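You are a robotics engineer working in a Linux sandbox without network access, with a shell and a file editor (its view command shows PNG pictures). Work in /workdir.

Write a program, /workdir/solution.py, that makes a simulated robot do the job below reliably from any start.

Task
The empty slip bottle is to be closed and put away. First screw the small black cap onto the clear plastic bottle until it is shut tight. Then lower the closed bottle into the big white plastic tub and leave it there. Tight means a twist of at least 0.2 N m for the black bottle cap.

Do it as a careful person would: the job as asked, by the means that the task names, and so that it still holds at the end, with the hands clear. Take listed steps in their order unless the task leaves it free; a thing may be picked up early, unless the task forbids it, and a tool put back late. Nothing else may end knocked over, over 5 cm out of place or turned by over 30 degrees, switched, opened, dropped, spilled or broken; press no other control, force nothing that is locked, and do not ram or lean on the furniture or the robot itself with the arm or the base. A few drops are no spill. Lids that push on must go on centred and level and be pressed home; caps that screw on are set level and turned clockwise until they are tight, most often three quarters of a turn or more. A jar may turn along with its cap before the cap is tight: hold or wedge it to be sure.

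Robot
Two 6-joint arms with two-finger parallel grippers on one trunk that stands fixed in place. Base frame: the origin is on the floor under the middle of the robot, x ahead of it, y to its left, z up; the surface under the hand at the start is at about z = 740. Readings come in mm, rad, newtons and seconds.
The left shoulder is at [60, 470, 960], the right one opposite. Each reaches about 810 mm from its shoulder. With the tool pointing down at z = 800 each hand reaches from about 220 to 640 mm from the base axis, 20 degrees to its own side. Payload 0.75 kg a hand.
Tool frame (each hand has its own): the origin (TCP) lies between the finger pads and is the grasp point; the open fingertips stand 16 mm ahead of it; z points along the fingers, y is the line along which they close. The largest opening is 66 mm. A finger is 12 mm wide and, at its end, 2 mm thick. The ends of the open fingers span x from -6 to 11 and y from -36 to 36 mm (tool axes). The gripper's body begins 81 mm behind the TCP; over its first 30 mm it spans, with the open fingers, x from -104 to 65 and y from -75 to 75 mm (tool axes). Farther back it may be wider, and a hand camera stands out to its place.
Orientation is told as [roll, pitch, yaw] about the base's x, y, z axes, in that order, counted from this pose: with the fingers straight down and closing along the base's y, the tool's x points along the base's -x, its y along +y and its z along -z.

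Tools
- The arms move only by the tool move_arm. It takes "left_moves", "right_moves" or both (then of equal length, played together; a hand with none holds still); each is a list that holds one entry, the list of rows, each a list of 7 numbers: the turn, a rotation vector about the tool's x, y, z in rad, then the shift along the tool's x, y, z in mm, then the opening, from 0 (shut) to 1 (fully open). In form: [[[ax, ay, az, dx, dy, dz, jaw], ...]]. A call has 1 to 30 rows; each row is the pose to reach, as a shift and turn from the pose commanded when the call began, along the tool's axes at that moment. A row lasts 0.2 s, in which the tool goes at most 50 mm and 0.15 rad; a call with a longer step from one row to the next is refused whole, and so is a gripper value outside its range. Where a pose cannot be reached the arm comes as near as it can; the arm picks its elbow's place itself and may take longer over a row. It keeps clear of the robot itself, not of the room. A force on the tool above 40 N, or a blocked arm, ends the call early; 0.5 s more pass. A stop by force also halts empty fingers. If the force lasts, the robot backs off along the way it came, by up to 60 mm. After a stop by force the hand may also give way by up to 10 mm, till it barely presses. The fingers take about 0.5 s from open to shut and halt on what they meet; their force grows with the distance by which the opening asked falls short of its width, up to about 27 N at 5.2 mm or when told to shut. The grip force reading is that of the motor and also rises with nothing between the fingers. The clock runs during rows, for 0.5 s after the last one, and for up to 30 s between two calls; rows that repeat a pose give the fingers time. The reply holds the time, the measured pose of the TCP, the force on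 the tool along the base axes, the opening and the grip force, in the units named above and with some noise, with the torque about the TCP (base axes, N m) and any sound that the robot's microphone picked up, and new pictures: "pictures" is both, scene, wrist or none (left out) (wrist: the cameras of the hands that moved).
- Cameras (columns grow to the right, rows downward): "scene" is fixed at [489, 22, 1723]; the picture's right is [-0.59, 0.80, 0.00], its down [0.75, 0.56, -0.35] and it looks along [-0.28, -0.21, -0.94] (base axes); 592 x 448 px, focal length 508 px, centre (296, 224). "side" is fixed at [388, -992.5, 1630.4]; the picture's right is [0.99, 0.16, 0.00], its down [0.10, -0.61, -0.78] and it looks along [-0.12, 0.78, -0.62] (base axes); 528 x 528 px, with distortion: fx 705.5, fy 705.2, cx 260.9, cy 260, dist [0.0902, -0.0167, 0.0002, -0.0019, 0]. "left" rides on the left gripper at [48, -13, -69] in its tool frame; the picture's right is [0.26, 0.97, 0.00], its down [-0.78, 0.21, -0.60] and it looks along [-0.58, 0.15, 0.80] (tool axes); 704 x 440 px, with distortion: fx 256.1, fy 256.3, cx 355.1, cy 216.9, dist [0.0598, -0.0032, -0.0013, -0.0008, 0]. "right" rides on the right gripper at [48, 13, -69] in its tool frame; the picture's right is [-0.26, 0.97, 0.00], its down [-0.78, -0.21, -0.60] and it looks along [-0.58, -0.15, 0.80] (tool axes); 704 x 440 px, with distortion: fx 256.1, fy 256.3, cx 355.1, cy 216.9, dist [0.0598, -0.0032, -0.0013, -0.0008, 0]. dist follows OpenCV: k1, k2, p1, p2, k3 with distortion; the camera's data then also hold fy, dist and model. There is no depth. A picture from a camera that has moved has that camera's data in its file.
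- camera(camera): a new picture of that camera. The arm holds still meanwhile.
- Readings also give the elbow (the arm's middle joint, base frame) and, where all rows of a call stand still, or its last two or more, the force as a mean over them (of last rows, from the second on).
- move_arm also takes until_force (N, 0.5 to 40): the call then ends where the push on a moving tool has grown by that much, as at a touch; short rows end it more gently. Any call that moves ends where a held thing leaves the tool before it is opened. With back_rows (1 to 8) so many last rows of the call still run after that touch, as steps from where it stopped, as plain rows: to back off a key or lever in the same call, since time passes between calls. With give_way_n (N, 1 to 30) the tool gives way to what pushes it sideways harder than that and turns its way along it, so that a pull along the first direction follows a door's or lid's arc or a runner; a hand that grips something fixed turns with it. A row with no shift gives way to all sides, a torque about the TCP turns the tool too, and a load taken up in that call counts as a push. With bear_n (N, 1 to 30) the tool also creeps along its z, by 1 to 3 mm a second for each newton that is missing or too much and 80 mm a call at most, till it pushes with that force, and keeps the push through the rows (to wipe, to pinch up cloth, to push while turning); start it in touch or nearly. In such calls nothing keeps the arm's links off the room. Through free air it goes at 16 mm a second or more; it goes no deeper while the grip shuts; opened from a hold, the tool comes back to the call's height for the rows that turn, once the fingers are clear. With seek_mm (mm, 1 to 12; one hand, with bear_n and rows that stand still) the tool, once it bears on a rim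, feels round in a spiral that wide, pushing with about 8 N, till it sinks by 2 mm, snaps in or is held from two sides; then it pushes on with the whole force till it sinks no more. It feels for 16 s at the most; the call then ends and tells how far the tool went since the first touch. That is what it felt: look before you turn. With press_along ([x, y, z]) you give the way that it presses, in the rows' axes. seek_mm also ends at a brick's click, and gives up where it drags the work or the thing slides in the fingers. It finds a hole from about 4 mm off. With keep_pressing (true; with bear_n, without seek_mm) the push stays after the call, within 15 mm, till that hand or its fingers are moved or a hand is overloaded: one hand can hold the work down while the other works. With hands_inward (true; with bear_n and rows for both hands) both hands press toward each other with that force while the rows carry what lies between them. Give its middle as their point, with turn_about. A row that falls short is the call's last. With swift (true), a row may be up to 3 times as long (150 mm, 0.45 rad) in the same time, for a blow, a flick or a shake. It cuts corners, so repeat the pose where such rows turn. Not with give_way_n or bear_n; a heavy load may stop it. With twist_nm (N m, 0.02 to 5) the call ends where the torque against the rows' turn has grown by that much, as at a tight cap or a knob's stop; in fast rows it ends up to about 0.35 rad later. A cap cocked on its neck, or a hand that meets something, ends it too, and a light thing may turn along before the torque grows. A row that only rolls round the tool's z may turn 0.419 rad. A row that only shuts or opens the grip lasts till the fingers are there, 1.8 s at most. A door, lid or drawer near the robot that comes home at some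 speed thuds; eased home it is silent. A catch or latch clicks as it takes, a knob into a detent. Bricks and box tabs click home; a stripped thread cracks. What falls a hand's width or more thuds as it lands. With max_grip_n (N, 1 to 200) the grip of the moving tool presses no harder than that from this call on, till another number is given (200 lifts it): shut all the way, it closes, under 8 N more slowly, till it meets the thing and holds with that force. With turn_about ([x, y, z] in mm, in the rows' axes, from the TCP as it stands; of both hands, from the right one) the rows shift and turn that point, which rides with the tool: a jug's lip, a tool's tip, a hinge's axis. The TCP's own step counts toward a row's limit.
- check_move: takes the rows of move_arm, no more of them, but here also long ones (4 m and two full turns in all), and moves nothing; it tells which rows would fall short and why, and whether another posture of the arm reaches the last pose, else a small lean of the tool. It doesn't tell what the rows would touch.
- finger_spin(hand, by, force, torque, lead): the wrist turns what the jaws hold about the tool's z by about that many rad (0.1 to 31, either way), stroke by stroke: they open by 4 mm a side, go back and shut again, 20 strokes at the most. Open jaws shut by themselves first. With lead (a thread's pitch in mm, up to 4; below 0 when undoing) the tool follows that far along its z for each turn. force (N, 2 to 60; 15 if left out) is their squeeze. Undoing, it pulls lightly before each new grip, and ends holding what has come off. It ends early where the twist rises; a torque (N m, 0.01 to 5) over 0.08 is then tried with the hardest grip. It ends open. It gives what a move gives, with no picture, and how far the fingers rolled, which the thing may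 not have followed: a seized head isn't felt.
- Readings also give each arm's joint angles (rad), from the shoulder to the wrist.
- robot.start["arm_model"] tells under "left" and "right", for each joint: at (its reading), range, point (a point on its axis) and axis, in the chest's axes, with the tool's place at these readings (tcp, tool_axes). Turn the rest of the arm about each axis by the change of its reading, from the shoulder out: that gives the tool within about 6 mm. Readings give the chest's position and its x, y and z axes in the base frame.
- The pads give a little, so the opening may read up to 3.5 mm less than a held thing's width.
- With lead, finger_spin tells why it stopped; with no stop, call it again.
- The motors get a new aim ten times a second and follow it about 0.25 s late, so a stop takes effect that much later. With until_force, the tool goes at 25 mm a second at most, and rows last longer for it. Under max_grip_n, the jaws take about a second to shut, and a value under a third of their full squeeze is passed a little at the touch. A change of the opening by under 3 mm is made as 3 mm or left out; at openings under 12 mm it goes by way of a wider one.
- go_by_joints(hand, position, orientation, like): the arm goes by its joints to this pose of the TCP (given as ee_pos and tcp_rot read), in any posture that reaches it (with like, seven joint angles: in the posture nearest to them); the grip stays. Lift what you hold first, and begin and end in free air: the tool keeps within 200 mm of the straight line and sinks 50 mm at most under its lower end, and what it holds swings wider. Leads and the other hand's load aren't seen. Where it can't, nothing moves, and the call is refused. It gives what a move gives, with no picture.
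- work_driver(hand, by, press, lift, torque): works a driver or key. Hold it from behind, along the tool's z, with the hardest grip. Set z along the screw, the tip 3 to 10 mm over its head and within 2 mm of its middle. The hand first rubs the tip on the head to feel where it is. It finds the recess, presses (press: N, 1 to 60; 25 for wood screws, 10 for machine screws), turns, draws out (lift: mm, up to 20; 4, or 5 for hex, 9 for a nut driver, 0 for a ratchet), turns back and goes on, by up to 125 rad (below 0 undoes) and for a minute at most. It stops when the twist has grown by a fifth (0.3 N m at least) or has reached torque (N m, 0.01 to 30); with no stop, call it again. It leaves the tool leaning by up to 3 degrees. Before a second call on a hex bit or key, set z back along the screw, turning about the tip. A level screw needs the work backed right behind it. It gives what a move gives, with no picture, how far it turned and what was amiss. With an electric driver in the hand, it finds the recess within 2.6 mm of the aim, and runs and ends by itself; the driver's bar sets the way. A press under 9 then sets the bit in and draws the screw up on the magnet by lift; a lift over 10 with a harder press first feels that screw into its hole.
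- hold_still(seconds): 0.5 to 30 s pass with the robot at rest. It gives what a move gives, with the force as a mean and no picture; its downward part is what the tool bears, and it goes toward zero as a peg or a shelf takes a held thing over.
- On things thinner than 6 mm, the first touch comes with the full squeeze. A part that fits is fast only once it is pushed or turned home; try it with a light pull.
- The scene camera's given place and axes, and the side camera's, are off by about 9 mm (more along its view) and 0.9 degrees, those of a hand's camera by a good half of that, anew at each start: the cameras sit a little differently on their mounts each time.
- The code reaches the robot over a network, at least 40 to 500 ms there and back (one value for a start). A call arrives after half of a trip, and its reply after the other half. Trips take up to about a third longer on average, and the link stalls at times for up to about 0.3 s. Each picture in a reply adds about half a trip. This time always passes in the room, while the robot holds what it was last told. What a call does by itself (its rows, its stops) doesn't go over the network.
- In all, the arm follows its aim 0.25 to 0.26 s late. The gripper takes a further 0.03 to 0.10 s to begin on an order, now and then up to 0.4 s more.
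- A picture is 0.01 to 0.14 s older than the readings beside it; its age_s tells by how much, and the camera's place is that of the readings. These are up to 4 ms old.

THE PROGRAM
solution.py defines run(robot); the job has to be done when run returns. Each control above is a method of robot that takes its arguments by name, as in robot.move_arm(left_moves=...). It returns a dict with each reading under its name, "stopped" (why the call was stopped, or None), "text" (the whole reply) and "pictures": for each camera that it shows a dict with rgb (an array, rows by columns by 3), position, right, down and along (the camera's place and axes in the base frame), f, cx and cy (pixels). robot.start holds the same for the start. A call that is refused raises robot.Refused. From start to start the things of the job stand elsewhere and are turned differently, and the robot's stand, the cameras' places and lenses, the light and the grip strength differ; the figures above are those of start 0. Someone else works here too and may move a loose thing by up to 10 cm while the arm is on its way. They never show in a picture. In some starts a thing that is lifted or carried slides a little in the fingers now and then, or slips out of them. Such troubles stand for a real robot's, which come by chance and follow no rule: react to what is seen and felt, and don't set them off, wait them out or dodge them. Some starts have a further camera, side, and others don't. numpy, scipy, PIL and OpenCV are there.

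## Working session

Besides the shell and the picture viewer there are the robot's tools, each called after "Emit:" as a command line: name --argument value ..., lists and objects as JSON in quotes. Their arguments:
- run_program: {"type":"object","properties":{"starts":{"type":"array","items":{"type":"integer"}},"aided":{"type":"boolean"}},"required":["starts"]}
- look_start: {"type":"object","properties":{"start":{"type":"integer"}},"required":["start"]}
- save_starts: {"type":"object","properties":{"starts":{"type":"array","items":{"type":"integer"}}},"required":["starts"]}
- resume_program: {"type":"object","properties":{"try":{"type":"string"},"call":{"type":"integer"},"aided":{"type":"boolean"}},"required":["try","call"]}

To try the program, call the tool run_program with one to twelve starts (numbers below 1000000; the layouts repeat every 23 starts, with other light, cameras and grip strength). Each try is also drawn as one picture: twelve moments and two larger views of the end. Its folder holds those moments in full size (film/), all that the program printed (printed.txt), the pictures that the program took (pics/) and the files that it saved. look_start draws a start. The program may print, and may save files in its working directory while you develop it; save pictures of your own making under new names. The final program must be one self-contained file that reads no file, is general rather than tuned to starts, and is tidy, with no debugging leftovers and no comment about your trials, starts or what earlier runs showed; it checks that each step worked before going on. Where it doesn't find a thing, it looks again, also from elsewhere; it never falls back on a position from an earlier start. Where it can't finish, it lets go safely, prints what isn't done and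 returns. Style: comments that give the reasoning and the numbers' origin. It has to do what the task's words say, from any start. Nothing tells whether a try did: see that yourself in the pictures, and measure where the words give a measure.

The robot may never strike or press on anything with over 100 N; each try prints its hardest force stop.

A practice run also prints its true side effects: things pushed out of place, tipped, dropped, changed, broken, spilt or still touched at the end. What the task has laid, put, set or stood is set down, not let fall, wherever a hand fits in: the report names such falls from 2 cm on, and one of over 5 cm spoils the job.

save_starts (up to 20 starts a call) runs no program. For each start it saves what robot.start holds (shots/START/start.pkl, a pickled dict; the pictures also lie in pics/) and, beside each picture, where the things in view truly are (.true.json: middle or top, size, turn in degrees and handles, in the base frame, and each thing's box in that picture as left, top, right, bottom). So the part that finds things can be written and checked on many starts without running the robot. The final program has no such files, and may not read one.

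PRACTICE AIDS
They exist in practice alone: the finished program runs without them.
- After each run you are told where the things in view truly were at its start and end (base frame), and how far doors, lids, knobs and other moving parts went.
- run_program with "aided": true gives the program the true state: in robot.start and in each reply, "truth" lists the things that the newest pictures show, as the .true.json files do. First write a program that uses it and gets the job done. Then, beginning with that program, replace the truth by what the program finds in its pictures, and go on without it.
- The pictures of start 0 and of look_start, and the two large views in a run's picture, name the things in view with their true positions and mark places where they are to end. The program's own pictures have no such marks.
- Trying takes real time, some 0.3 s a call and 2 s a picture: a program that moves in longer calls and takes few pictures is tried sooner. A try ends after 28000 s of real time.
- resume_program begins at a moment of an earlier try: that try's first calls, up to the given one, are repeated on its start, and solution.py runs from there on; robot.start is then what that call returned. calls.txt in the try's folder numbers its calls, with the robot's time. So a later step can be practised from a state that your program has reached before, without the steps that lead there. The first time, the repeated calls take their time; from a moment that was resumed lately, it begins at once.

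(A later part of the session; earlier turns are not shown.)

```bash
cd /workdir && cat src/a_head.py src/c_arm.py
```

```text
"""Screw the black cap onto the clear bottle, then stand the bottle in the white tub.

Units are mm, rad and N in the base frame unless a name says otherwise.

The arms' readings are several mm and degrees off, by an amount that changes with the
posture but little between neighbouring poses. So every close move is aimed at the place
at which the hand's own camera shows the thing: the error is then the same in the
measurement and in the move, and it cancels.

The bottle is as wide as the jaws open, so no hand can hold its body. Instead the hand that
turns the cap also presses the bottle onto the table, whose friction holds it still.
"""
from contextlib import suppress

import cv2
import numpy as np
from scipy.ndimage import gaussian_filter1d, map_coordinates
from scipy.spatial.transform import Rotation

UP = np.array([0.0, 0.0, 1.0])
DOWNWARD = np.diag([-1.0, 1.0, -1.0])   # tool axes at roll = pitch = yaw = 0
TABLE_Z = 739.0                         # given as "about 740"
OPEN = 66.0                             # largest opening


class Setback(Exception):
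    """A step did not work out; the job goes on from a fresh look at the table."""


class Halt(Setback):
    """The robot has ended a move by itself."""


def unit(v):
    return v / np.linalg.norm(v, axis=-1, keepdims=True)


def turn(rotvec):
    return Rotation.from_rotvec(rotvec).as_matrix()


def rotvec(matrix):
    return Rotation.from_matrix(matrix).as_rotvec()


def angle(a, b):
    return np.arccos(np.clip(unit(a) @ unit(b), -1, 1))


def swing(a, b):
    """The shortest rotation that takes direction a to direction b."""
    normal = np.cross(unit(a), unit(b))
    size = np.linalg.norm(normal)
    return turn(normal * angle(a, b) / size) if size > 1e-9 else np.eye(3)


def flat(v):
    return float(np.hypot(v[0], v[1]))


def on_table(place):
    return np.array([place[0], place[1], TABLE_Z])
# ---------------------------------------------------------------------------------------
# Moving. Each joint sticks until its command leads it by some mrad, which at the tool is
# up to 15 mm. Paths are therefore planned in joint angles, and each joint is given that
# lead in the direction it is to go.
# ---------------------------------------------------------------------------------------

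JOINTS = [0, 1, 3, 4, 5, 6]   # the third reading is a dummy: its range is zero
# The lead of waist, shoulder, elbow, forearm, wrist and roll, fitted to commanded against
# measured angles: friction without load, and for each m of the hand's lever about the joint,
# further friction and the sag under its weight.
FRICTION = np.array([2.3, 5.0, 3.3, 1.9, 3.2, 2.7]) / 1000
LOAD_FRICTION = np.array([0, 33.5, 9.7, 0, 0, 0]) / 1000
SAG = np.array([0, 51.0, 24.0, 0, 0, 0]) / 1000
# Changes smaller than this (about 0.5 mm at the tool) are not worth a reversal of the joint.
LEAST_CHANGE = np.array([1, 1.5, 1.5, 2.5, 2.5, 5]) / 1000
STIFFNESS = 300e3   # N mm per rad of shoulder and elbow: force readings against their lag
WRIST_BACK = 200.0  # from the TCP to the wrist's centre, after the arm model
ROLL_LIMIT = 2.8    # the roll joint ends at 3.05


class Arm:
    """One arm with its gripper and its camera."""

    def __init__(self, robot, name):
        self.robot, self.name = robot, name
        start = robot.start
        model = start["arm_model"][name]
        origin, chest = np.array(start["chest position"]), np.array(start["chest axes"])
        self.zero = np.array(model["at"])[JOINTS]
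        self.limits = np.array(model["range"])[JOINTS]
        self.pivots = np.array(model["point"])[JOINTS] @ chest + origin
        self.hinges = unit(np.array(model["axis"])[JOINTS] @ chest)
        self.zero_tcp = np.array(model["tcp"]) @ chest + origin
        self.zero_axes = Rotation.from_matrix((np.array(model["tool_axes"]) @ chest).T).as_matrix()
        self.roll_sign = np.sign(self.hinges[5] @ self.zero_axes[:, 2])
        self.shoulder = self.pivots[1]
        self.skew = np.eye(3)   # takes the tool's axes as they are read to the true ones
        self.read(start)
        self.lose_command()
        self.jaw = 1.0
        self.lens = None, None, -1.0   # the camera's place and axes in the tool frame, and a score

    def read(self, reply):
        def get(key):
            return np.array(reply[f"{self.name}_{key}"], float)

        as_read = Rotation.from_euler("xyz", get("tcp_rot")).as_matrix() @ DOWNWARD
        self.tcp, self.axes = get("ee_pos"), self.skew @ as_read
        self.force, self.width = get("ft_force"), float(get("gripper_width"))
        self.squeeze = float(get("grip_force"))
        self.twist = -get("torque") @ as_read[:, 2]   # N m against a clockwise turn
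        # The pose is read to finer steps than the angles are.
        self.joints = self.solve(self.tcp, as_read, get("joint angles")[JOINTS])

    def forward(self, joints):
        """The tool's place and axes at these angles, and each joint's point and axis."""
        rotation, shift = np.eye(3), np.zeros(3)
        pivots, hinges = [], []
        turns = turn(self.hinges * (joints - self.zero)[:, None])
        for pivot, hinge, step in zip(self.pivots, self.hinges, turns):
            pivots.append(rotation @ pivot + shift)
            hinges.append(rotation @ hinge)
            shift = shift + rotation @ (pivot - step @ pivot)
            rotation = rotation @ step
        return (rotation @ self.zero_tcp + shift, rotation @ self.zero_axes,
                np.array(pivots), np.array(hinges))

    def solve(self, tcp, axes, joints):
        """The angles that come nearest to a pose, starting from these."""
        for _ in range(40):
            place, frame, pivots, hinges = self.forward(joints)
            error = np.r_[tcp - place, WRIST_BACK * rotvec(axes @ frame.T)]
            if np.linalg.norm(error) < 0.02:
                break
            jac = np.c_[np.cross(hinges, place - pivots), WRIST_BACK * hinges].T
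            change = np.linalg.solve(jac.T @ jac + 4 * np.eye(6), jac.T @ error)
            joints = np.clip(joints + change * min(1.0, 0.3 / np.abs(change).max()), *self.limits.T)
        return joints

    def stretch(self, tcp, axes):
        """How far the wrist is from the shoulder in this pose; the straight arm has 605 mm."""
        return np.linalg.norm(tcp - WRIST_BACK * self.skew.T @ axes[:, 2] - self.shoulder)

    def facing(self, place, lean=0.0, roll=0.0):
        """Tool axes with the fingers leaning outward from straight down, and the camera
        looking away from the shoulder over this place, or roll to the left of that."""
        bearing = np.arctan2(place[1] - self.shoulder[1], place[0] - self.shoulder[0])
        return turn((bearing + roll) * UP) @ turn([0, -lean, 0]) @ DOWNWARD

    def lead(self, joints, heading):
        """How far the command is ahead of joints that go this way (-1, 1, or 0 for at ease)."""
        place, frame, pivots, hinges = self.forward(joints)
        lever = -np.cross(hinges, place - 120 * frame[:, 2] - pivots)[:, 2] / 1000
        return heading * (FRICTION + LOAD_FRICTION * lever) - SAG * lever

    def lose_command(self):
        """Rows count from the commanded pose, which is not told. At the start and after a stop
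        it is one that leaves the arm at ease."""
        self.command = self.joints + self.lead(self.joints, 0)
        self.checks = np.zeros(6)

    def send(self, rows, pictures="none", **options):
        reply = self.robot.move_arm(**{f"{self.name}_moves": [np.array(rows, float).tolist()]},
                                    pictures=pictures, **options)
        self.read(reply)
        if reply["stopped"]:
            self.lose_command()
            raise Halt(f"the {self.name} arm was stopped: {reply['stopped']}")
        return reply

    def drive(self, commands):
        """Command these joint angles, a row each, and the last twice for the arm to settle."""
        commands = [*commands, commands[-1]]
        while commands:
            tcp, axes = self.forward(self.command)[:2]
            rows, last = [], self.command
            while commands and len(rows) < 30:
                # Split what is longer than a row may be: 50 mm and 0.15 rad.
                before, after = self.forward(last), self.forward(commands[0])
                size = max(np.linalg.norm(after[0] - before[0]) / 47,
                           np.linalg.norm(rotvec(after[1] @ before[1].T)) / 0.14)
                last = commands.pop(0) if size <= 1 else last + (commands[0] - last) / np.ceil(size)
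                place, frame = self.forward(last)[:2]
                rows.append([*rotvec(axes.T @ frame), *(axes.T @ (place - tcp)), self.jaw])
            self.send(rows)
            self.command = last

    def move(self, tcp, axes=None, pace=40, touching=False):
        """Go straight to a pose at pace mm a row; the last rows slow down."""
        axes = self.axes if axes is None else axes
        if self.stretch(tcp, axes) > 600:
            raise Setback(f"the {self.name} arm does not reach that far")
        shift, spin = tcp - self.tcp, rotvec(axes @ self.axes.T)
        count = max(np.linalg.norm(shift) / pace, np.linalg.norm(spin) / 0.13, 0.1)
        short = [back for back in (0, 0.1, 0.35, 0.8, *np.arange(1.5, count)) if back < count]
        start, held, joints = self.joints, self.joints.copy(), self.joints
        command, heading, commands = self.command, np.zeros(6), []
        for part in 1 - np.array(short[::-1]) / count:
            frame = self.skew.T @ turn(spin * part) @ self.axes
            joints = self.solve(self.tcp + shift * part, frame, joints)
            change = joints - held
            moving = np.abs(change) > np.where(change * heading > 0, 0, LEAST_CHANGE)
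            heading[moving] = np.sign(change[moving])
            held[moving] = joints[moving]
            command = np.where(moving, held + self.lead(joints, heading), command)
            commands.append(command)
        self.drive(commands)
        # A joint that has slid freely, and not so fast as to overshoot, shows where its command
        # is. Each such check scatters by about 1 mm at the tool, so a running mean is kept.
        slid = (self.joints - start) * heading
        telling = (slid > 0.004) & (slid < 0.3) & (not touching)
        self.checks += telling
        error = np.clip(self.command - self.joints - self.lead(self.joints, heading), -0.02, 0.02)
        self.command = self.command - telling * error / np.minimum(self.checks + 1, 8)

    def rolled(self):
        """How far the hand is rolled to the left of the middle of its range."""
        return -self.roll_sign * self.joints[5]

    def roll(self, by, pace=0.4):
        """Roll the wrist alone, clockwise as seen from behind the hand, at pace rad a row."""
        count = max(1, int(np.ceil(abs(by) / pace)))
        self.send([[0, 0, by * (k + 1) / count, 0, 0, 0, self.jaw] for k in range(count)])
        self.command = self.command + np.eye(6)[5] * by * self.roll_sign

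    def bear(self, force):
        """Press straight down with about this force, or with 0 stay put without any strain.

        A command that merely lies below the tool would also push sideways; so each joint is
        offset by its own share of the force.
        """
        place, _, pivots, hinges = self.forward(self.joints)
        share = -np.cross(hinges, place - pivots)[:, 2] * force / STIFFNESS
        lead = self.lead(self.joints, np.eye(6)[1] * np.sign(force))   # the shoulder goes down
        change = (self.joints + lead + share - self.command) * [1, 1, 1, 1, 1, 0]
        self.drive([self.command + change * part for part in (0.4, 0.7, 0.9, 1.0)])

    def sink(self, tcp, axes, beyond=7.0, steps=3):
        """Go down to a pose and on until something stops the hand. Returns whether it did.

        The force readings hold more friction than this touch has force, but a hand that is
        held up stays several mm above its aim.
        """
        for step in range(1, steps + 1):
            aim = tcp - step * beyond * UP
            self.move(aim, axes, pace=6, touching=True)
            if self.tcp[2] - aim[2] > beyond / 2:
                return True
        return False

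    def grip(self, width):
        self.jaw = width / OPEN
        self.send([[0, 0, 0, 0, 0, 0, self.jaw]] * 2, max_grip_n=200)

    def look(self):
        """A picture from the hand's camera, with the fingers left out."""
        reply = self.send([[0, 0, 0, 0, 0, 0, self.jaw]], pictures="wrist")
        view = View(reply["pictures"][self.name])
        if self.jaw == 1 and self.lens[2] < 0.8:   # a sound fit scores 0.7 to 0.97
            self.calibrate(view)
        view.eye, view.axes = self.tcp + self.axes @ self.lens[0], self.axes @ self.lens[1]
        view.cover_fingers(self.tcp, self.axes, self.width)
        return view

    def calibrate(self, view):
        as_read = self.skew.T @ self.axes
        view.eye, view.axes = as_read.T @ (view.eye - self.tcp), as_read.T @ view.axes
        self.lens = max(self.lens, view.locate_camera(), key=lambda lens: lens[2])

    def level(self, view, thing):
        """Take a standing thing's axis for the true upright, and correct hand and view by it."""
        fix = swing(thing.axis, UP)
        shift = self.tcp - fix @ self.tcp
        self.skew, self.axes = fix @ self.skew, fix @ self.axes
        view.eye, view.axes = fix @ view.eye + shift, fix @ view.axes
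        return thing.moved(fix, shift)

    def inward(self, thing):
        """A sighting in the tool frame."""
        return thing.moved(self.axes.T, -self.axes.T @ self.tcp)

    def outward(self, thing):
        return thing.moved(self.axes, self.tcp)


class Load:
    """A thing in a hand."""

    def __init__(self, arm, shape, thing):
        self.arm, self.shape = arm, shape
        self.held = arm.inward(thing)   # how it sits in the tool frame
        self.home = thing.foot          # where to put it down should a step fail

    def now(self):
        return self.arm.outward(self.held)

    def pose(self, foot):
        """The hand's pose that has the thing upright with its foot here."""
        axes = self.arm.facing(foot, roll=self.arm.rolled())
        axes = swing(axes @ self.held.axis, UP) @ axes
        return foot - axes @ self.held.foot, axes

    def carry(self, foot, pace=20):
        self.arm.move(*self.pose(foot), pace=pace)

    def look(self, by_cap=False):
        """Measure how the thing sits in the fingers, for it may have slid. Returns the view.

        Against the white tub the clear bottle has no outline to speak of, but its cap has.
        """
        view, axes = self.arm.look(), self.arm.axes
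        shape, rise = (SHINY_CAP, CAP_HOME) if by_cap else (self.shape, 0)
        guess = Sighting(self.now().at(rise), self.now().axis)
        # Between flat pads it can only slide along them and turn about the line between them.
        found = view.fit(shape, guess, (4, 2, 4), (0.004, 0.04, 0.004), 12, axes)
        if found.score < LEAST_SCORE:
            found = view.fit(shape, guess, (10, 2, 10), (0.01, 0.25, 0.01), 30, axes)
        if found.score < LEAST_SCORE:
            raise Setback(f"the {NAMES[self.shape]} has shifted in the fingers")
        view.cover_thing(CAP, Sighting(found.at(shape.height - CAP_H), found.axis))
        found.foot = found.at(-rise)
        self.held = self.arm.inward(found)
        return view
```

```bash
cd /workdir && cat src/b_vision.py src/d_plan.py
```

```text
# ---------------------------------------------------------------------------------------
# Seeing. All three things are bodies of revolution of known size, so the outline in a
# single picture gives a thing's place and its axis.
# ---------------------------------------------------------------------------------------

class Shape:
    """A body of revolution: convex parts, each a list of (radius, height) from the foot up.

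    rings are further circles that show as edges, as (radius, height, sign); the sign of an
    edge is +1 where its outside is brighter, -1 where its inside is, 0 where either may be.
    """

    def __init__(self, parts, height, contrast, sign=1, rings=(), mouth=None, lid=None):
        self.parts, self.height, self.contrast = parts, height, contrast
        self.sign, self.rings, self.mouth, self.lid = sign, rings, mouth, lid

    def outline(self, foot, axis, eye, step):
        """Edge points seen from eye, about step apart, with tangents, outward ways, signs."""
        frame = swing(UP, axis)
        eye = frame.T @ (eye - foot)
        far, bearing = max(flat(eye), 1e-6), np.arctan2(eye[1], eye[0])
        rows = []   # radius, height, bearing, rise of the tangent (r, z; 0, 0 = round), sign

        def circle(radius):
            count = max(12, int(2 * np.pi * radius / step))
            return bearing + (np.arange(count) + 0.5) * 2 * np.pi / count

        def facing(low, high, theta):
            return ((high[1] - low[1]) * (far * np.cos(theta - bearing) - low[0])
                    - (high[0] - low[0]) * (eye[2] - low[1])) > 0

        for part, closed_top in self.parts:
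            full = [(0, part[0][1])] + part + [(0, part[-1][1])]
            for (r0, z0), (r1, z1) in zip(part, part[1:]):   # where the view grazes a wall
                cosine = (r0 + (r1 - r0) * (eye[2] - z0) / (z1 - z0)) / far
                if abs(cosine) < 1:
                    off = np.arccos(cosine)
                    sight = unit(np.array([far - r0 * cosine, r0 * np.sin(off), eye[2] - z0]))
                    wall = np.array([(r1 - r0) * cosine, -(r1 - r0) * np.sin(off), z1 - z0])
                    count = int(round(np.linalg.norm(np.cross(wall, sight)) / step))
                    for t in (np.arange(count) + 0.5) / max(count, 1):
                        for theta in (bearing - off, bearing + off):
                            rows.append((r0 + t * (r1 - r0), z0 + t * (z1 - z0), theta,
                                         r1 - r0, z1 - z0, self.sign))
            for i in range(1, len(full) - (1 if closed_top else 2)):   # where it grazes a rim
                theta = circle(full[i][0])
                edge = facing(full[i - 1], full[i], theta) != facing(full[i], full[i + 1], theta)
                rows += [(*full[i], t, 0, 0, self.sign) for t in theta[edge]]
        for radius, height, sign in self.rings:
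            theta = circle(radius)
            if not self.mouth:   # only the near side of a top differs from the silhouette
                theta = theta[far * np.cos(theta - bearing) > 1.3 * radius]
            rows += [(radius, height, t, 0, 0, sign) for t in theta]

        radius, height, theta, rise_r, rise_z, sign = np.array(rows).reshape(-1, 6).T
        out = np.c_[np.cos(theta), np.sin(theta), 0 * theta]
        points = out * radius[:, None] + height[:, None] * UP
        round_ = (rise_z == 0)[:, None]
        tangents = np.where(round_, np.cross(UP, out), out * rise_r[:, None] + rise_z[:, None] * UP)

        def crossing(level):
            t = (level - height) / (eye[2] - height)
            return np.linalg.norm((points + t[:, None] * (eye - points))[:, :2], axis=1)

        seen = np.ones(len(points), bool)
        if self.mouth:   # a ring on the floor shows only through the mouth
            seen = (radius != self.rings[0][0]) | (crossing(self.height) < self.mouth - 3)
        if self.lid:     # the cap hides what lies behind it
            wide, low, high = self.lid
            seen = (height >= low) | (np.minimum(crossing(low), crossing(high)) > wide + 1.5)
        return (points[seen] @ frame.T + foot, unit(tangents[seen]) @ frame.T,
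                out[seen] @ frame.T, sign[seen])


# Sizes are measured from pictures of the things. contrast is the step in log brightness per
# pixel that counts as a clear edge: the bottle shows only as a thin dark line.
BODY = [(31.3, 0), (33, 3.3), (33, 85), (32.2, 89), (17, 113)]
CAP_R, CAP_H, NECK_R, BOTTLE_H, CLOSED_H = 19.5, 16.0, 17.0, 130.0, 133.5
CAP_HOME = CLOSED_H - CAP_H   # the tight cap's lower edge over the bottle's foot
TUB_R, TUB_H, TUB_FLOOR_R, TUB_FLOOR = 87.0, 131.0, 71.5, 4.0
BOTTLE = Shape([(BODY, False), ([(NECK_R, 113), (NECK_R, BOTTLE_H)], False)], BOTTLE_H, 0.02)
CAP = Shape([([(CAP_R, 0), (CAP_R, CAP_H - 0.5)], True)], CAP_H, 0.05,
            rings=[(CAP_R - 0.5, CAP_H, -1)])
# At a flat angle the cap's top mirrors the room and is brighter than the tub's inside.
SHINY_CAP = Shape(CAP.parts, CAP_H, 0.05, sign=0, rings=CAP.rings)
CLOSED = Shape([(BODY, False), ([(CAP_R, CAP_HOME), (CAP_R, CLOSED_H - 0.5)], True)],
               CLOSED_H, 0.02, lid=(CAP_R, CAP_HOME, CLOSED_H))
TUB = Shape([([(73.5, 0), (TUB_R, TUB_H)], True)], TUB_H, 0.05, sign=0,
            rings=[(TUB_FLOOR_R, TUB_FLOOR, 1)], mouth=TUB_R)
NAMES = {CAP: "cap", BOTTLE: "bottle", CLOSED: "bottle", TUB: "tub"}
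LEAST_SCORE = 0.45   # true outlines score 0.6 to 0.95 from close by, bare table under 0.4

# A finger's end in the tool frame, measured in the hand cameras' pictures: its corners
# along x, its reach along z, its thickness, and the slopes (x, y per mm back) of the two
# long edges that the camera sees as its outline.
TIP_X, TIP_Z, TIP_THICK = (8.0, -2.0), 17.0, 1.35
OUTER_SLOPE, INNER_SLOPE = (0.208, 0.413), (-0.348, 0.094)
# The corners of the wedge-shaped window in its inner face, as x and distance from the tip.
WINDOW = [(7.2, 45.0), (1.9, 17.8), (-7.75, 45.0)]


def finger_corners(width, side, back):
    """A finger's outline from its outer edge round the tip to its inner edge."""
    y = width / 2
    corners = np.array([
        [TIP_X[0] + back * OUTER_SLOPE[0], y + TIP_THICK + back * OUTER_SLOPE[1], TIP_Z - back],
        [TIP_X[0], y + TIP_THICK, TIP_Z], [TIP_X[0], y, TIP_Z], [TIP_X[1], y, TIP_Z],
        [TIP_X[1] + back * INNER_SLOPE[0], y + back * INNER_SLOPE[1], TIP_Z - back]])
    return corners * [1, side, 1]


class Sighting:
    """Where a thing seems to stand, which way its axis points and how well the outline fits."""

    def __init__(self, foot, axis, score=0.0, share=0.0):
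        self.foot, self.axis = np.array(foot, float), unit(np.array(axis, float))
        self.score, self.share = score, share

    def at(self, height):
        return self.foot + height * self.axis

    def moved(self, rotation, shift):
        return Sighting(rotation @ self.foot + shift, rotation @ self.axis, self.score, self.share)

    def merit(self):
        """The score, discounted where less than 60 % of the outline is in view."""
        return self.score * min(1.0, self.share / 0.6)


class View:
    """One picture with its camera."""

    def __init__(self, picture):
        self.eye = np.array(picture["position"], float)
        u, _, vt = np.linalg.svd(np.array([picture[k] for k in ("right", "down", "along")]).T)
        self.axes = u @ vt
        self.focal = np.array([picture["f"], picture.get("fy", picture["f"])])
        self.centre = np.array([picture["cx"], picture["cy"]])
        self.dist = picture.get("dist", np.zeros(5))
        self.rgb = picture["rgb"]
        logs = np.log(self.rgb.astype(np.float32) + 8)
        # Log brightness makes edges alike in any light. The table is brown and the things
        # are neutral, so some red-minus-blue is added for them to stand out the more.
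        warmth = cv2.GaussianBlur(logs[..., 0] - logs[..., 2], (0, 0), 0.7)
        self.grey = cv2.GaussianBlur(logs.mean(2) + 0.5 * warmth, (0, 0), 0.7)
        self.free = np.zeros(self.grey.shape, np.uint8)   # 1 where nothing of the hand shows
        self.free[3:-3, 3:-3] = 1

    def project(self, points):
        local = (points - self.eye) @ self.axes
        depth = np.maximum(local[..., 2], 1.0)
        x, y = np.clip(local[..., 0] / depth, -2, 2), np.clip(local[..., 1] / depth, -2, 2)
        k1, k2, p1, p2, k3 = self.dist
        r2 = x * x + y * y
        gain = 1 + r2 * (k1 + r2 * (k2 + r2 * k3))
        bent = np.stack([x * gain + 2 * p1 * x * y + p2 * (r2 + 2 * x * x),
                         y * gain + p1 * (r2 + 2 * y * y) + 2 * p2 * x * y], -1)
        return bent * self.focal + self.centre

    def cover(self, pixels, margin=4):
        """Leave the convex hull of these pixels out of all fits."""
        hull = cv2.convexHull(np.round(pixels).astype(np.int32))
        cv2.fillConvexPoly(self.free, hull, 0)
        cv2.polylines(self.free, [hull], True, 0, 2 * margin)

    def cells(self, pixels):
        rows, columns = self.free.shape
        return (np.clip(np.rint(pixels[..., 1]).astype(int), 0, rows - 1),
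                np.clip(np.rint(pixels[..., 0]).astype(int), 0, columns - 1))

    def edges(self, points, tangents, outward):
        """The pixels of edge points, their outward normals, and how far each moves along its
        normal for a mm along the base's x, y and z."""
        pixels = self.project(points)
        slopes = np.stack([self.project(points + 0.01 * e) - pixels for e in np.eye(3)], -1) / 0.01
        along = np.einsum("nij,nj->ni", slopes, tangents)
        normals = unit(np.c_[along[:, 1], -along[:, 0]] + 1e-12)
        gains = np.einsum("ni,nij->nj", normals, slopes)
        flip = np.where((gains * outward).sum(1) < 0, -1.0, 1.0)[:, None]
        return pixels, normals * flip, gains * flip

    def profiles(self, pixels, normals, signs, reach):
        """Edge strength across each edge point, every quarter pixel out to +-reach."""
        offsets = np.arange(-reach - 0.5, reach + 0.51, 0.25)
        across = pixels[:, None] + offsets[:, None] * normals[:, None]
        sideways = np.c_[-normals[:, 1], normals[:, 0]][:, None]
        # Three parallel lines are averaged against the grain; the difference between the
        # outer two tells of an edge that runs some other way.
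        lines = [map_coordinates(self.grey, (across + k * sideways).T[::-1], order=1,
                                 mode="nearest").T for k in (-1.5, 0, 1.5)]
        mean = sum(lines) / 3
        step = mean[:, 4:] - mean[:, :-4]
        step = np.where(signs[:, None] == 0, np.abs(step), step * signs[:, None])
        step -= np.abs(lines[2] - lines[0])[:, 2:-2] / 3
        return offsets[2:-2], np.maximum(step, 0) * self.free[self.cells(across[:, 2:-2])]

    def match(self, model, move, state, prior, contrast, reach):
        """Fit a model's edges to the picture. Returns the state, the score and the visible share.

        model(state) gives the edge points, tangents, outward ways, signs, the point that turns
        are taken about, and the state's present distance from the prior; move(state, d) shifts
        and turns it by the six numbers d; prior is the inverse of the guess's covariance.
        """
        draws = np.random.default_rng(0).standard_normal((6000, 6))
        draws[0] = 0
        # Random trials get near the best fit from afar, then least squares finish it.
        stages = [(r, True) for r in (reach, reach, reach / 2, reach / 2, 3) if r >= 3]
        for span, rough in stages + [(2.5, False), (2, False), (2, False), (2, False), (4, None)]:
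            points, tangents, outward, signs, pivot, drift = model(state)
            pixels, normals, gains = self.edges(points, tangents, outward)
            seen = self.free[self.cells(pixels)] > 0
            if seen.sum() < 12:
                return state, 0.0, 0.0
            jac = np.c_[gains, np.cross(points - pivot, gains)][seen]
            offsets, steps = self.profiles(pixels[seen], normals[seen], signs[seen], round(span))
            strength = np.tanh(steps / contrast)
            if rough is None:
                # An outline is an edge with a quiet outside; clutter has edges everywhere.
                on, off = strength[:, np.abs(offsets) <= 0.75], strength[:, offsets >= 3]
                return state, on.max(1).mean() - 0.5 * off.mean(), seen.mean()
            if rough:
                smooth = gaussian_filter1d(strength, max(span / 2, 2), axis=1, mode="constant")
                smooth[:, [0, -1]] = 0
                scatter = np.linalg.inv(jac.T @ jac / len(jac) / (span / 5) ** 2 + prior)
                trials = draws @ np.linalg.cholesky(scatter).T
                index = np.clip(np.rint((trials @ jac.T - offsets[0]) * 4).astype(int),
                                0, len(offsets) - 1)
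                merit = smooth[np.arange(len(jac)), index].mean(1)
                merit -= 0.004 * ((trials + drift) @ prior * (trials + drift)).sum(1)
                change = trials[np.argmax(merit)]
            else:
                pull = steps ** 3 * np.exp(-0.5 * np.square(offsets / (span / 2)))
                misses = (pull * offsets).sum(1) / (pull.sum(1) + 1e-15)
                weights = strength.max(1) ** 2 / (1 + np.square(misses / (span / 4)))
                # Errors along an outline go together, so a point counts as 0.7 px, not less.
                weighted = jac.T * weights / 0.7 ** 2
                change = np.linalg.solve(weighted @ jac + prior, weighted @ misses - prior @ drift)
            state = move(state, change)

    def fit(self, shape, guess, shift=(30, 30, 12), tilt=0.06, reach=12, axes=np.eye(3)):
        """Refine a guess that is good to about shift along and tilt about these axes."""
        middle = shape.height / 2
        step = np.linalg.norm(guess.at(middle) - self.eye) / self.focal[0] * 3   # 3 px apart

        def model(s):
            drift = np.r_[s.at(middle) - guess.at(middle), np.cross(guess.axis, s.axis)]
            return *shape.outline(s.foot, s.axis, self.eye, step), s.at(middle), drift

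        def move(s, d):
            axis = turn(d[3:]) @ s.axis
            return Sighting(s.at(middle) + d[:3] - middle * axis, axis)

        root = np.kron(np.eye(2), axes) / np.r_[shift, np.ones(3) * tilt]
        found, score, share = self.match(model, move, guess, root @ root.T, shape.contrast, reach)
        return Sighting(found.foot, found.axis, score, share)

    def scan(self, shape, low, high, level, axis=UP):
        """Score the outline on a grid of places between two corners, standing on this level."""
        slope = [cv2.Sobel(self.grey, cv2.CV_32F, *d) / 8 for d in ((1, 0), (0, 1))]
        maps = []
        for theta in np.arange(16) * np.pi / 8:
            c, s = np.cos(theta), np.sin(theta)
            step = c * slope[0] + s * slope[1] - np.abs(c * slope[1] - s * slope[0])
            maps.append(cv2.dilate(np.tanh(np.maximum(step, 0) / shape.contrast), np.ones((3, 3))))
        maps = np.array(maps, np.float32)
        maps = np.concatenate([maps, np.maximum(maps, np.roll(maps, 8, 0))])   # either sign
        maps = (maps - [cv2.blur(m, (15, 15)) for m in maps]) * self.free
        # The outline changes slowly with the place, so one serves a tile of 30 mm.
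        tile = np.mgrid[-15:15:2.5, -15:15:2.5].reshape(2, -1).T
        tile = np.c_[tile, np.zeros(len(tile))]
        places, scores = [], []
        for x in np.arange(low[0] + 15, high[0] + 15, 30):
            for y in np.arange(low[1] + 15, high[1] + 15, 30):
                foot = np.array([x, y, level])
                *edge, signs = shape.outline(foot, axis, self.eye, shape.height / 50 + 3)
                if len(signs) < 12:
                    continue
                pixels, normals, _ = self.edges(*edge)
                if self.free[self.cells(pixels)].mean() < 0.15:
                    continue
                bins = np.rint(np.arctan2(normals[:, 1], normals[:, 0]) * 8 / np.pi).astype(int)
                bins = (bins + 8 * (signs < 0)) % 16 + 16 * (signs == 0)
                rows, columns = self.cells(self.project(edge[0] + tile[:, None]))
                seen = self.free[rows, columns].mean(1)
                scores.append(maps[bins, rows, columns].mean(1) / np.sqrt(np.maximum(seen, 0.4)))
                places.append(foot + tile)
        if not places:
            return np.zeros((0, 3)), np.zeros(0)
        return np.concatenate(places), np.concatenate(scores)

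    def search(self, shape, low, high, level=TABLE_Z, axis=UP, tilt=0.06, count=4):
        """The likeliest places of a thing between two corners, best first."""
        places, scores = self.scan(shape, low, high, level, axis)
        found = []
        while len(found) < count and len(scores):
            best = places[np.argmax(scores)]
            reach = np.clip(16 * self.focal[0] / np.linalg.norm(best - self.eye), 3, 16)
            found.append(self.fit(shape, Sighting(best, axis), tilt=tilt,
                                  reach=reach if tilt > 0.03 else 3))
            others = np.linalg.norm(places - best, axis=1) > 20
            places, scores = places[others], scores[others]
        return sorted(found, key=Sighting.merit, reverse=True)

    def clutter(self, places, radius):
        """The strongest edge within radius of each place: low where the table is bare."""
        soft = cv2.GaussianBlur(self.grey, (0, 0), 1.0)
        edges = np.hypot(cv2.Sobel(soft, cv2.CV_32F, 1, 0), cv2.Sobel(soft, cv2.CV_32F, 0, 1)) / 8
        edges[self.free == 0] = np.inf
        disc = [(x, y, 0) for x in range(-radius, radius + 1, 4)
                for y in range(-radius, radius + 1, 4) if np.hypot(x, y) <= radius]
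        return edges[self.cells(self.project(places[:, None] + disc))].max(1)

    def locate_camera(self):
        """Where a hand camera really sits, from its view of the two open fingers' ends.

        The camera's given place has to be in the tool frame, and so is the result.
        """
        points, tangents, outward = [], [], []
        for side in (-1, 1):
            corners = finger_corners(OPEN, side, 45)
            window = np.array([[x, side * (OPEN / 2 + back * INNER_SLOPE[1]), TIP_Z - back]
                               for x, back in WINDOW])
            for (a, b), count in ((corners[:2], 14), (corners[2:4], 8), (corners[3:], 14),
                                  (window[:2], 10), (window[1:], 10)):
                for t in np.linspace(0.1, 0.9, count):
                    point = a + t * (b - a)
                    points.append(point)
                    tangents.append(unit(b - a))
                    outward.append(point - corners.mean(0) * [1, 1, 0] - [0, 0, min(point[2], 7)])
        points, tangents, outward = np.array(points), np.array(tangents), np.array(outward)

        # Moving the fingers one way looks like moving the camera the other way.
        def model(s):
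            moved = (points - self.eye) @ turn(s[3:]).T + self.eye + s[:3]
            return moved, tangents, outward, np.zeros(len(points)), self.eye, s

        prior = np.diag(np.r_[6, 6, 6, 0.006, 0.006, 0.006] ** -2)   # the mounts' errors as given
        fits = [self.match(model, np.add, np.r_[x, y, z, 0, 0, 0], prior, 0.1, 20)
                for x, z in ((-6, 6), (0, 0), (6, -6)) for y in (-4, 4)]
        state, score, _ = max(fits, key=lambda f: f[1])
        back = turn(-state[3:])
        return self.eye - back @ state[:3], back @ self.axes, score

    def cover_fingers(self, tcp, axes, width):
        for side in (-1, 1):
            # Behind 55 mm a finger bulges outward and then runs off the picture.
            bulge = np.array([[22, width / 2 + 36, -36], [22, width / 2 + 60, -60],
                              [-30, width / 2 + 4, -65]]) * [1, side, 1]
            corners = np.vstack([finger_corners(width, side, 55), bulge])
            self.cover(self.project(corners @ axes.T + tcp))

    def cover_thing(self, shape, thing):
        self.cover(self.project(shape.outline(thing.foot, thing.axis, self.eye, 2)[0]))
# ---------------------------------------------------------------------------------------
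# Planning: where the hands can reach and grip without touching anything else.
# ---------------------------------------------------------------------------------------

PAD = np.array([0.0, 0.0, 10.0])   # the middle of the last 15 mm of the pads, tool frame
# Heights over a thing's foot at which PAD grips it: the fingertips then stay 2 to 4 mm
# above the table or the cap's lower edge, or above the shoulder of the open bottle.
GRIP_HEIGHT = {CAP: 10.0, BOTTLE: 124.5, CLOSED: CAP_HOME + 10}
RADIUS = {CAP: 20.0, BOTTLE: 33.0, CLOSED: 33.0, TUB: 88.0}
# Each thing as a stack of cylinders (radius, height) that contains it.
BULK = {CAP: [(20, 16)], BOTTLE: [(33, 98), (27, 110), (20, 130)],
        CLOSED: [(33, 98), (27, 110), (20, 138)], TUB: [(88, 131)]}
# The hand is a cross, not the box that is given for it. Its parts, as (x, y, z) ranges in the
# tool frame: fingers, their rail, the camera, the bracket opposite, the motor and the wrist.
HAND_PARTS = [((-10, 12), (-42, 42), (-35, 16)), ((-28, 28), (-75, 75), (-111, -35)),
              ((25, 65), (-25, 25), (-85, -55)), ((-104, -25), (-24, 24), (-130, -81)),
              ((-45, 45), (-45, 45), (-230, -111))]
HAND = np.vstack([np.stack(np.meshgrid(*(np.linspace(*span, 5) for span in box)), -1).reshape(-1, 3)
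                  for box in HAND_PARTS])
EASY_STRETCH = 582.0   # leaves the elbow bent by 0.55 rad, and room for the readings' errors
HOVER = 65.0           # a first look from this far behind a grip clears what stands there
OVER_RIM = TUB_H + 28  # the bottle's foot passes over the tub at this height
# Things are put aside between the robot's own platform and the cloth that lies beyond them.
WORK_LOW, WORK_HIGH = np.array([255.0, -160.0]), np.array([470.0, 160.0])


def clearance(tcp, axes, things):
    """The least distance of the hand from the table and these things, given as shape: foot."""
    points = HAND @ axes.T + tcp
    least = points[125:, 2].min() - TABLE_Z
    for shape, foot in things.items():
        apart = np.linalg.norm(points[:, :2] - foot[:2], axis=1)
        for radius, height in BULK[shape]:
            beside, above = apart - radius, points[:, 2] - TABLE_Z - height
            outside = np.hypot(np.maximum(beside, 0), np.maximum(above, 0))
            least = min(least, np.where(outside > 0, outside, np.maximum(beside, above)).min())
    return least


def grip_tcp(shape, foot, axes):
    return foot + GRIP_HEIGHT[shape] * UP - axes @ PAD


def posture(arm, shape, stands, lifts, others, most):
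    """The lean and the roll with which a hand can hold a thing both where it stands and where
    it is lifted to, as near to upright as may be; None if there are none."""
    for lean in np.arange(0, most + 0.01, np.radians(5)):
        for roll in (0, 0.5, -0.5, 1, -1, 1.5, -1.5):
            def pose(foot):
                axes = arm.facing(foot, lean, roll)
                return grip_tcp(shape, foot, axes), axes

            if all(arm.stretch(*pose(foot)) < EASY_STRETCH for foot in lifts):
                if all(clearance(*pose(foot), others) > 12 for foot in stands):
                    return lean, roll
            elif roll == 0:   # leaning to a side reaches still less far
                break
    return None


def cap_roll(arm, cap, others):
    """The roll of the upright hand for picking up the cap, and the clearance that it leaves.

    Where there is room the bottle is kept to one side, where the camera sees it past a finger.
    """
    def rate(roll):
        axes = arm.facing(cap, roll=roll)
        room = clearance(grip_tcp(CAP, cap, axes), axes, others)
        aside = angle(-axes[:, 0], others[BOTTLE] - cap + 1e-6)
        return min(room, 24) - 2 * abs(aside - 1.4) - 0.3 * abs(roll), roll, room

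    return max(map(rate, np.arange(-2.6, 2.61, 0.1)))[1:]


def before_tub(bottle, tub):
    """Where the bottle's foot has to be as high as the rim: 35 mm before it gets there."""
    way = (bottle - tub) * [1, 1, 0]
    return tub + unit(way) * min(flat(way), RADIUS[TUB] + RADIUS[CLOSED] + 35) + OVER_RIM * UP


def stow_plan(arms, bottle, tub):
    """The arm and its posture for taking the bottle from this place into the tub, or None.

    Leaning by over 25 degrees, the camera would see too little of the tub and come near its rim.
    """
    lifts = [bottle + HOVER * UP, before_tub(bottle, tub), tub + OVER_RIM * UP]
    plans = [(arm, posture(arm, CLOSED, [bottle], lifts, {TUB: tub}, np.radians(25)))
             for arm in arms]
    return min((plan for plan in plans if plan[1]), key=lambda plan: plan[1][0], default=None)


def free_way(shape, start, end, others):
    """Whether a thing that is barely lifted gets there, and stands there, clear of the others."""
    way = start[:2] + np.linspace(0, 1, 20)[:, None] * (end - start)[:2]
    for other, foot in others.items():
        gaps = np.linalg.norm(way - foot[:2], axis=1) - RADIUS[shape] - RADIUS[other]
        if gaps[-1] < 40 or gaps.min() < min(25, gaps[0] - 2):
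            return False
    return True


def bare_places(shape, near, views):
    """Places to put a thing at, the best first, each with its cost in mm of way."""
    grid = np.mgrid[WORK_LOW[0]:WORK_HIGH[0]:12, WORK_LOW[1]:WORK_HIGH[1]:12].reshape(2, -1).T
    places = np.array([on_table(p) for p in grid if flat(p - near[:2]) > 25])
    # What only one camera shows at a place stands in front of it, not on it. Wood grain and
    # shadows make edges of up to 0.03; a tool that lies there makes far stronger ones.
    clutter = np.min([view.clutter(places, int(RADIUS[shape]) + 12) for view in views], 0)
    costs = np.linalg.norm(places - near, axis=1) + 6000 * np.clip(clutter - 0.03, 0, 0.1)
    return sorted(zip(costs, places), key=lambda pair: pair[0])


def shift_plan(arms, shape, start, others, views, drawback):
    """The arm, its posture and the place for putting a thing aside.

    drawback(place) tells how ill a place suits what is to come, counted in mm of way.
    """
    least, best = np.inf, None
    for cost, place in bare_places(shape, start, views):
        if cost > least or not free_way(shape, start, place, others):
            continue
        cost += drawback(place)
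        for arm in arms if cost < least else ():
            ends = np.array([start, place])
            hold = posture(arm, shape, ends, ends + HOVER * UP, others, np.radians(55))
            if hold and cost + 100 * hold[0] < least:
                least, best = cost + 100 * hold[0], (arm, hold, place)
    if best is None:
        raise Setback(f"no hand can move the {NAMES[shape]} to a better place")
    return best


def vacancy(load, others, views):
    """Where the load came from or, if there is no room any more, the next place that has."""
    for place in [load.home] + [place for _, place in bare_places(load.shape, load.home, views)]:
        place = np.r_[place[:2], load.home[2]]
        if (all(flat(place - foot) > RADIUS[load.shape] + RADIUS[other] + 15
                for other, foot in others.items())
                and clearance(*load.pose(place), others) > 10
                and load.arm.stretch(*load.pose(over(load.shape, place, others))) < 595):
            return place
    return load.home


def over(shape, place, others):
    """The point from which a thing that is carried high comes down to this place."""
    return place + 170 * UP if shape is CAP else before_tub(place, others[TUB])
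```

Emit:
run_program --starts '[26]' --aided true

```text
start 26: the program ran to its end; ended at 215 s after 127 calls; force stops 0; side effects: none; picture: runs/018_start26/film.png
truly, at the start (base frame, mm): slip bottle middle [443.0, -17.0, 804.0], turned -27.0 degrees; reclaim tub middle [407.0, -242.0, 805.0], turned 6.0 degrees; black bottle cap middle [360.0, 140.0, 747.0], turned -90.0 degrees; wire scoring tool middle [473.0, 259.0, 746.0], turned -86.0 degrees
truly, at the end (base frame, mm): slip bottle middle [407.0, -241.0, 808.0], turned 175.0 degrees; reclaim tub middle [407.0, -242.0, 805.0], turned 7.0 degrees; black bottle cap middle [407.0, -241.0, 869.0], turned -143.0 degrees; slip brush middle [468.0, 470.0, 746.0], turned -93.0 degrees; wooden spoon middle [512.0, 400.0, 747.0], turned -89.0 degrees; wire scoring tool middle [473.0, 259.0, 746.0], turned -86.0 degrees
```

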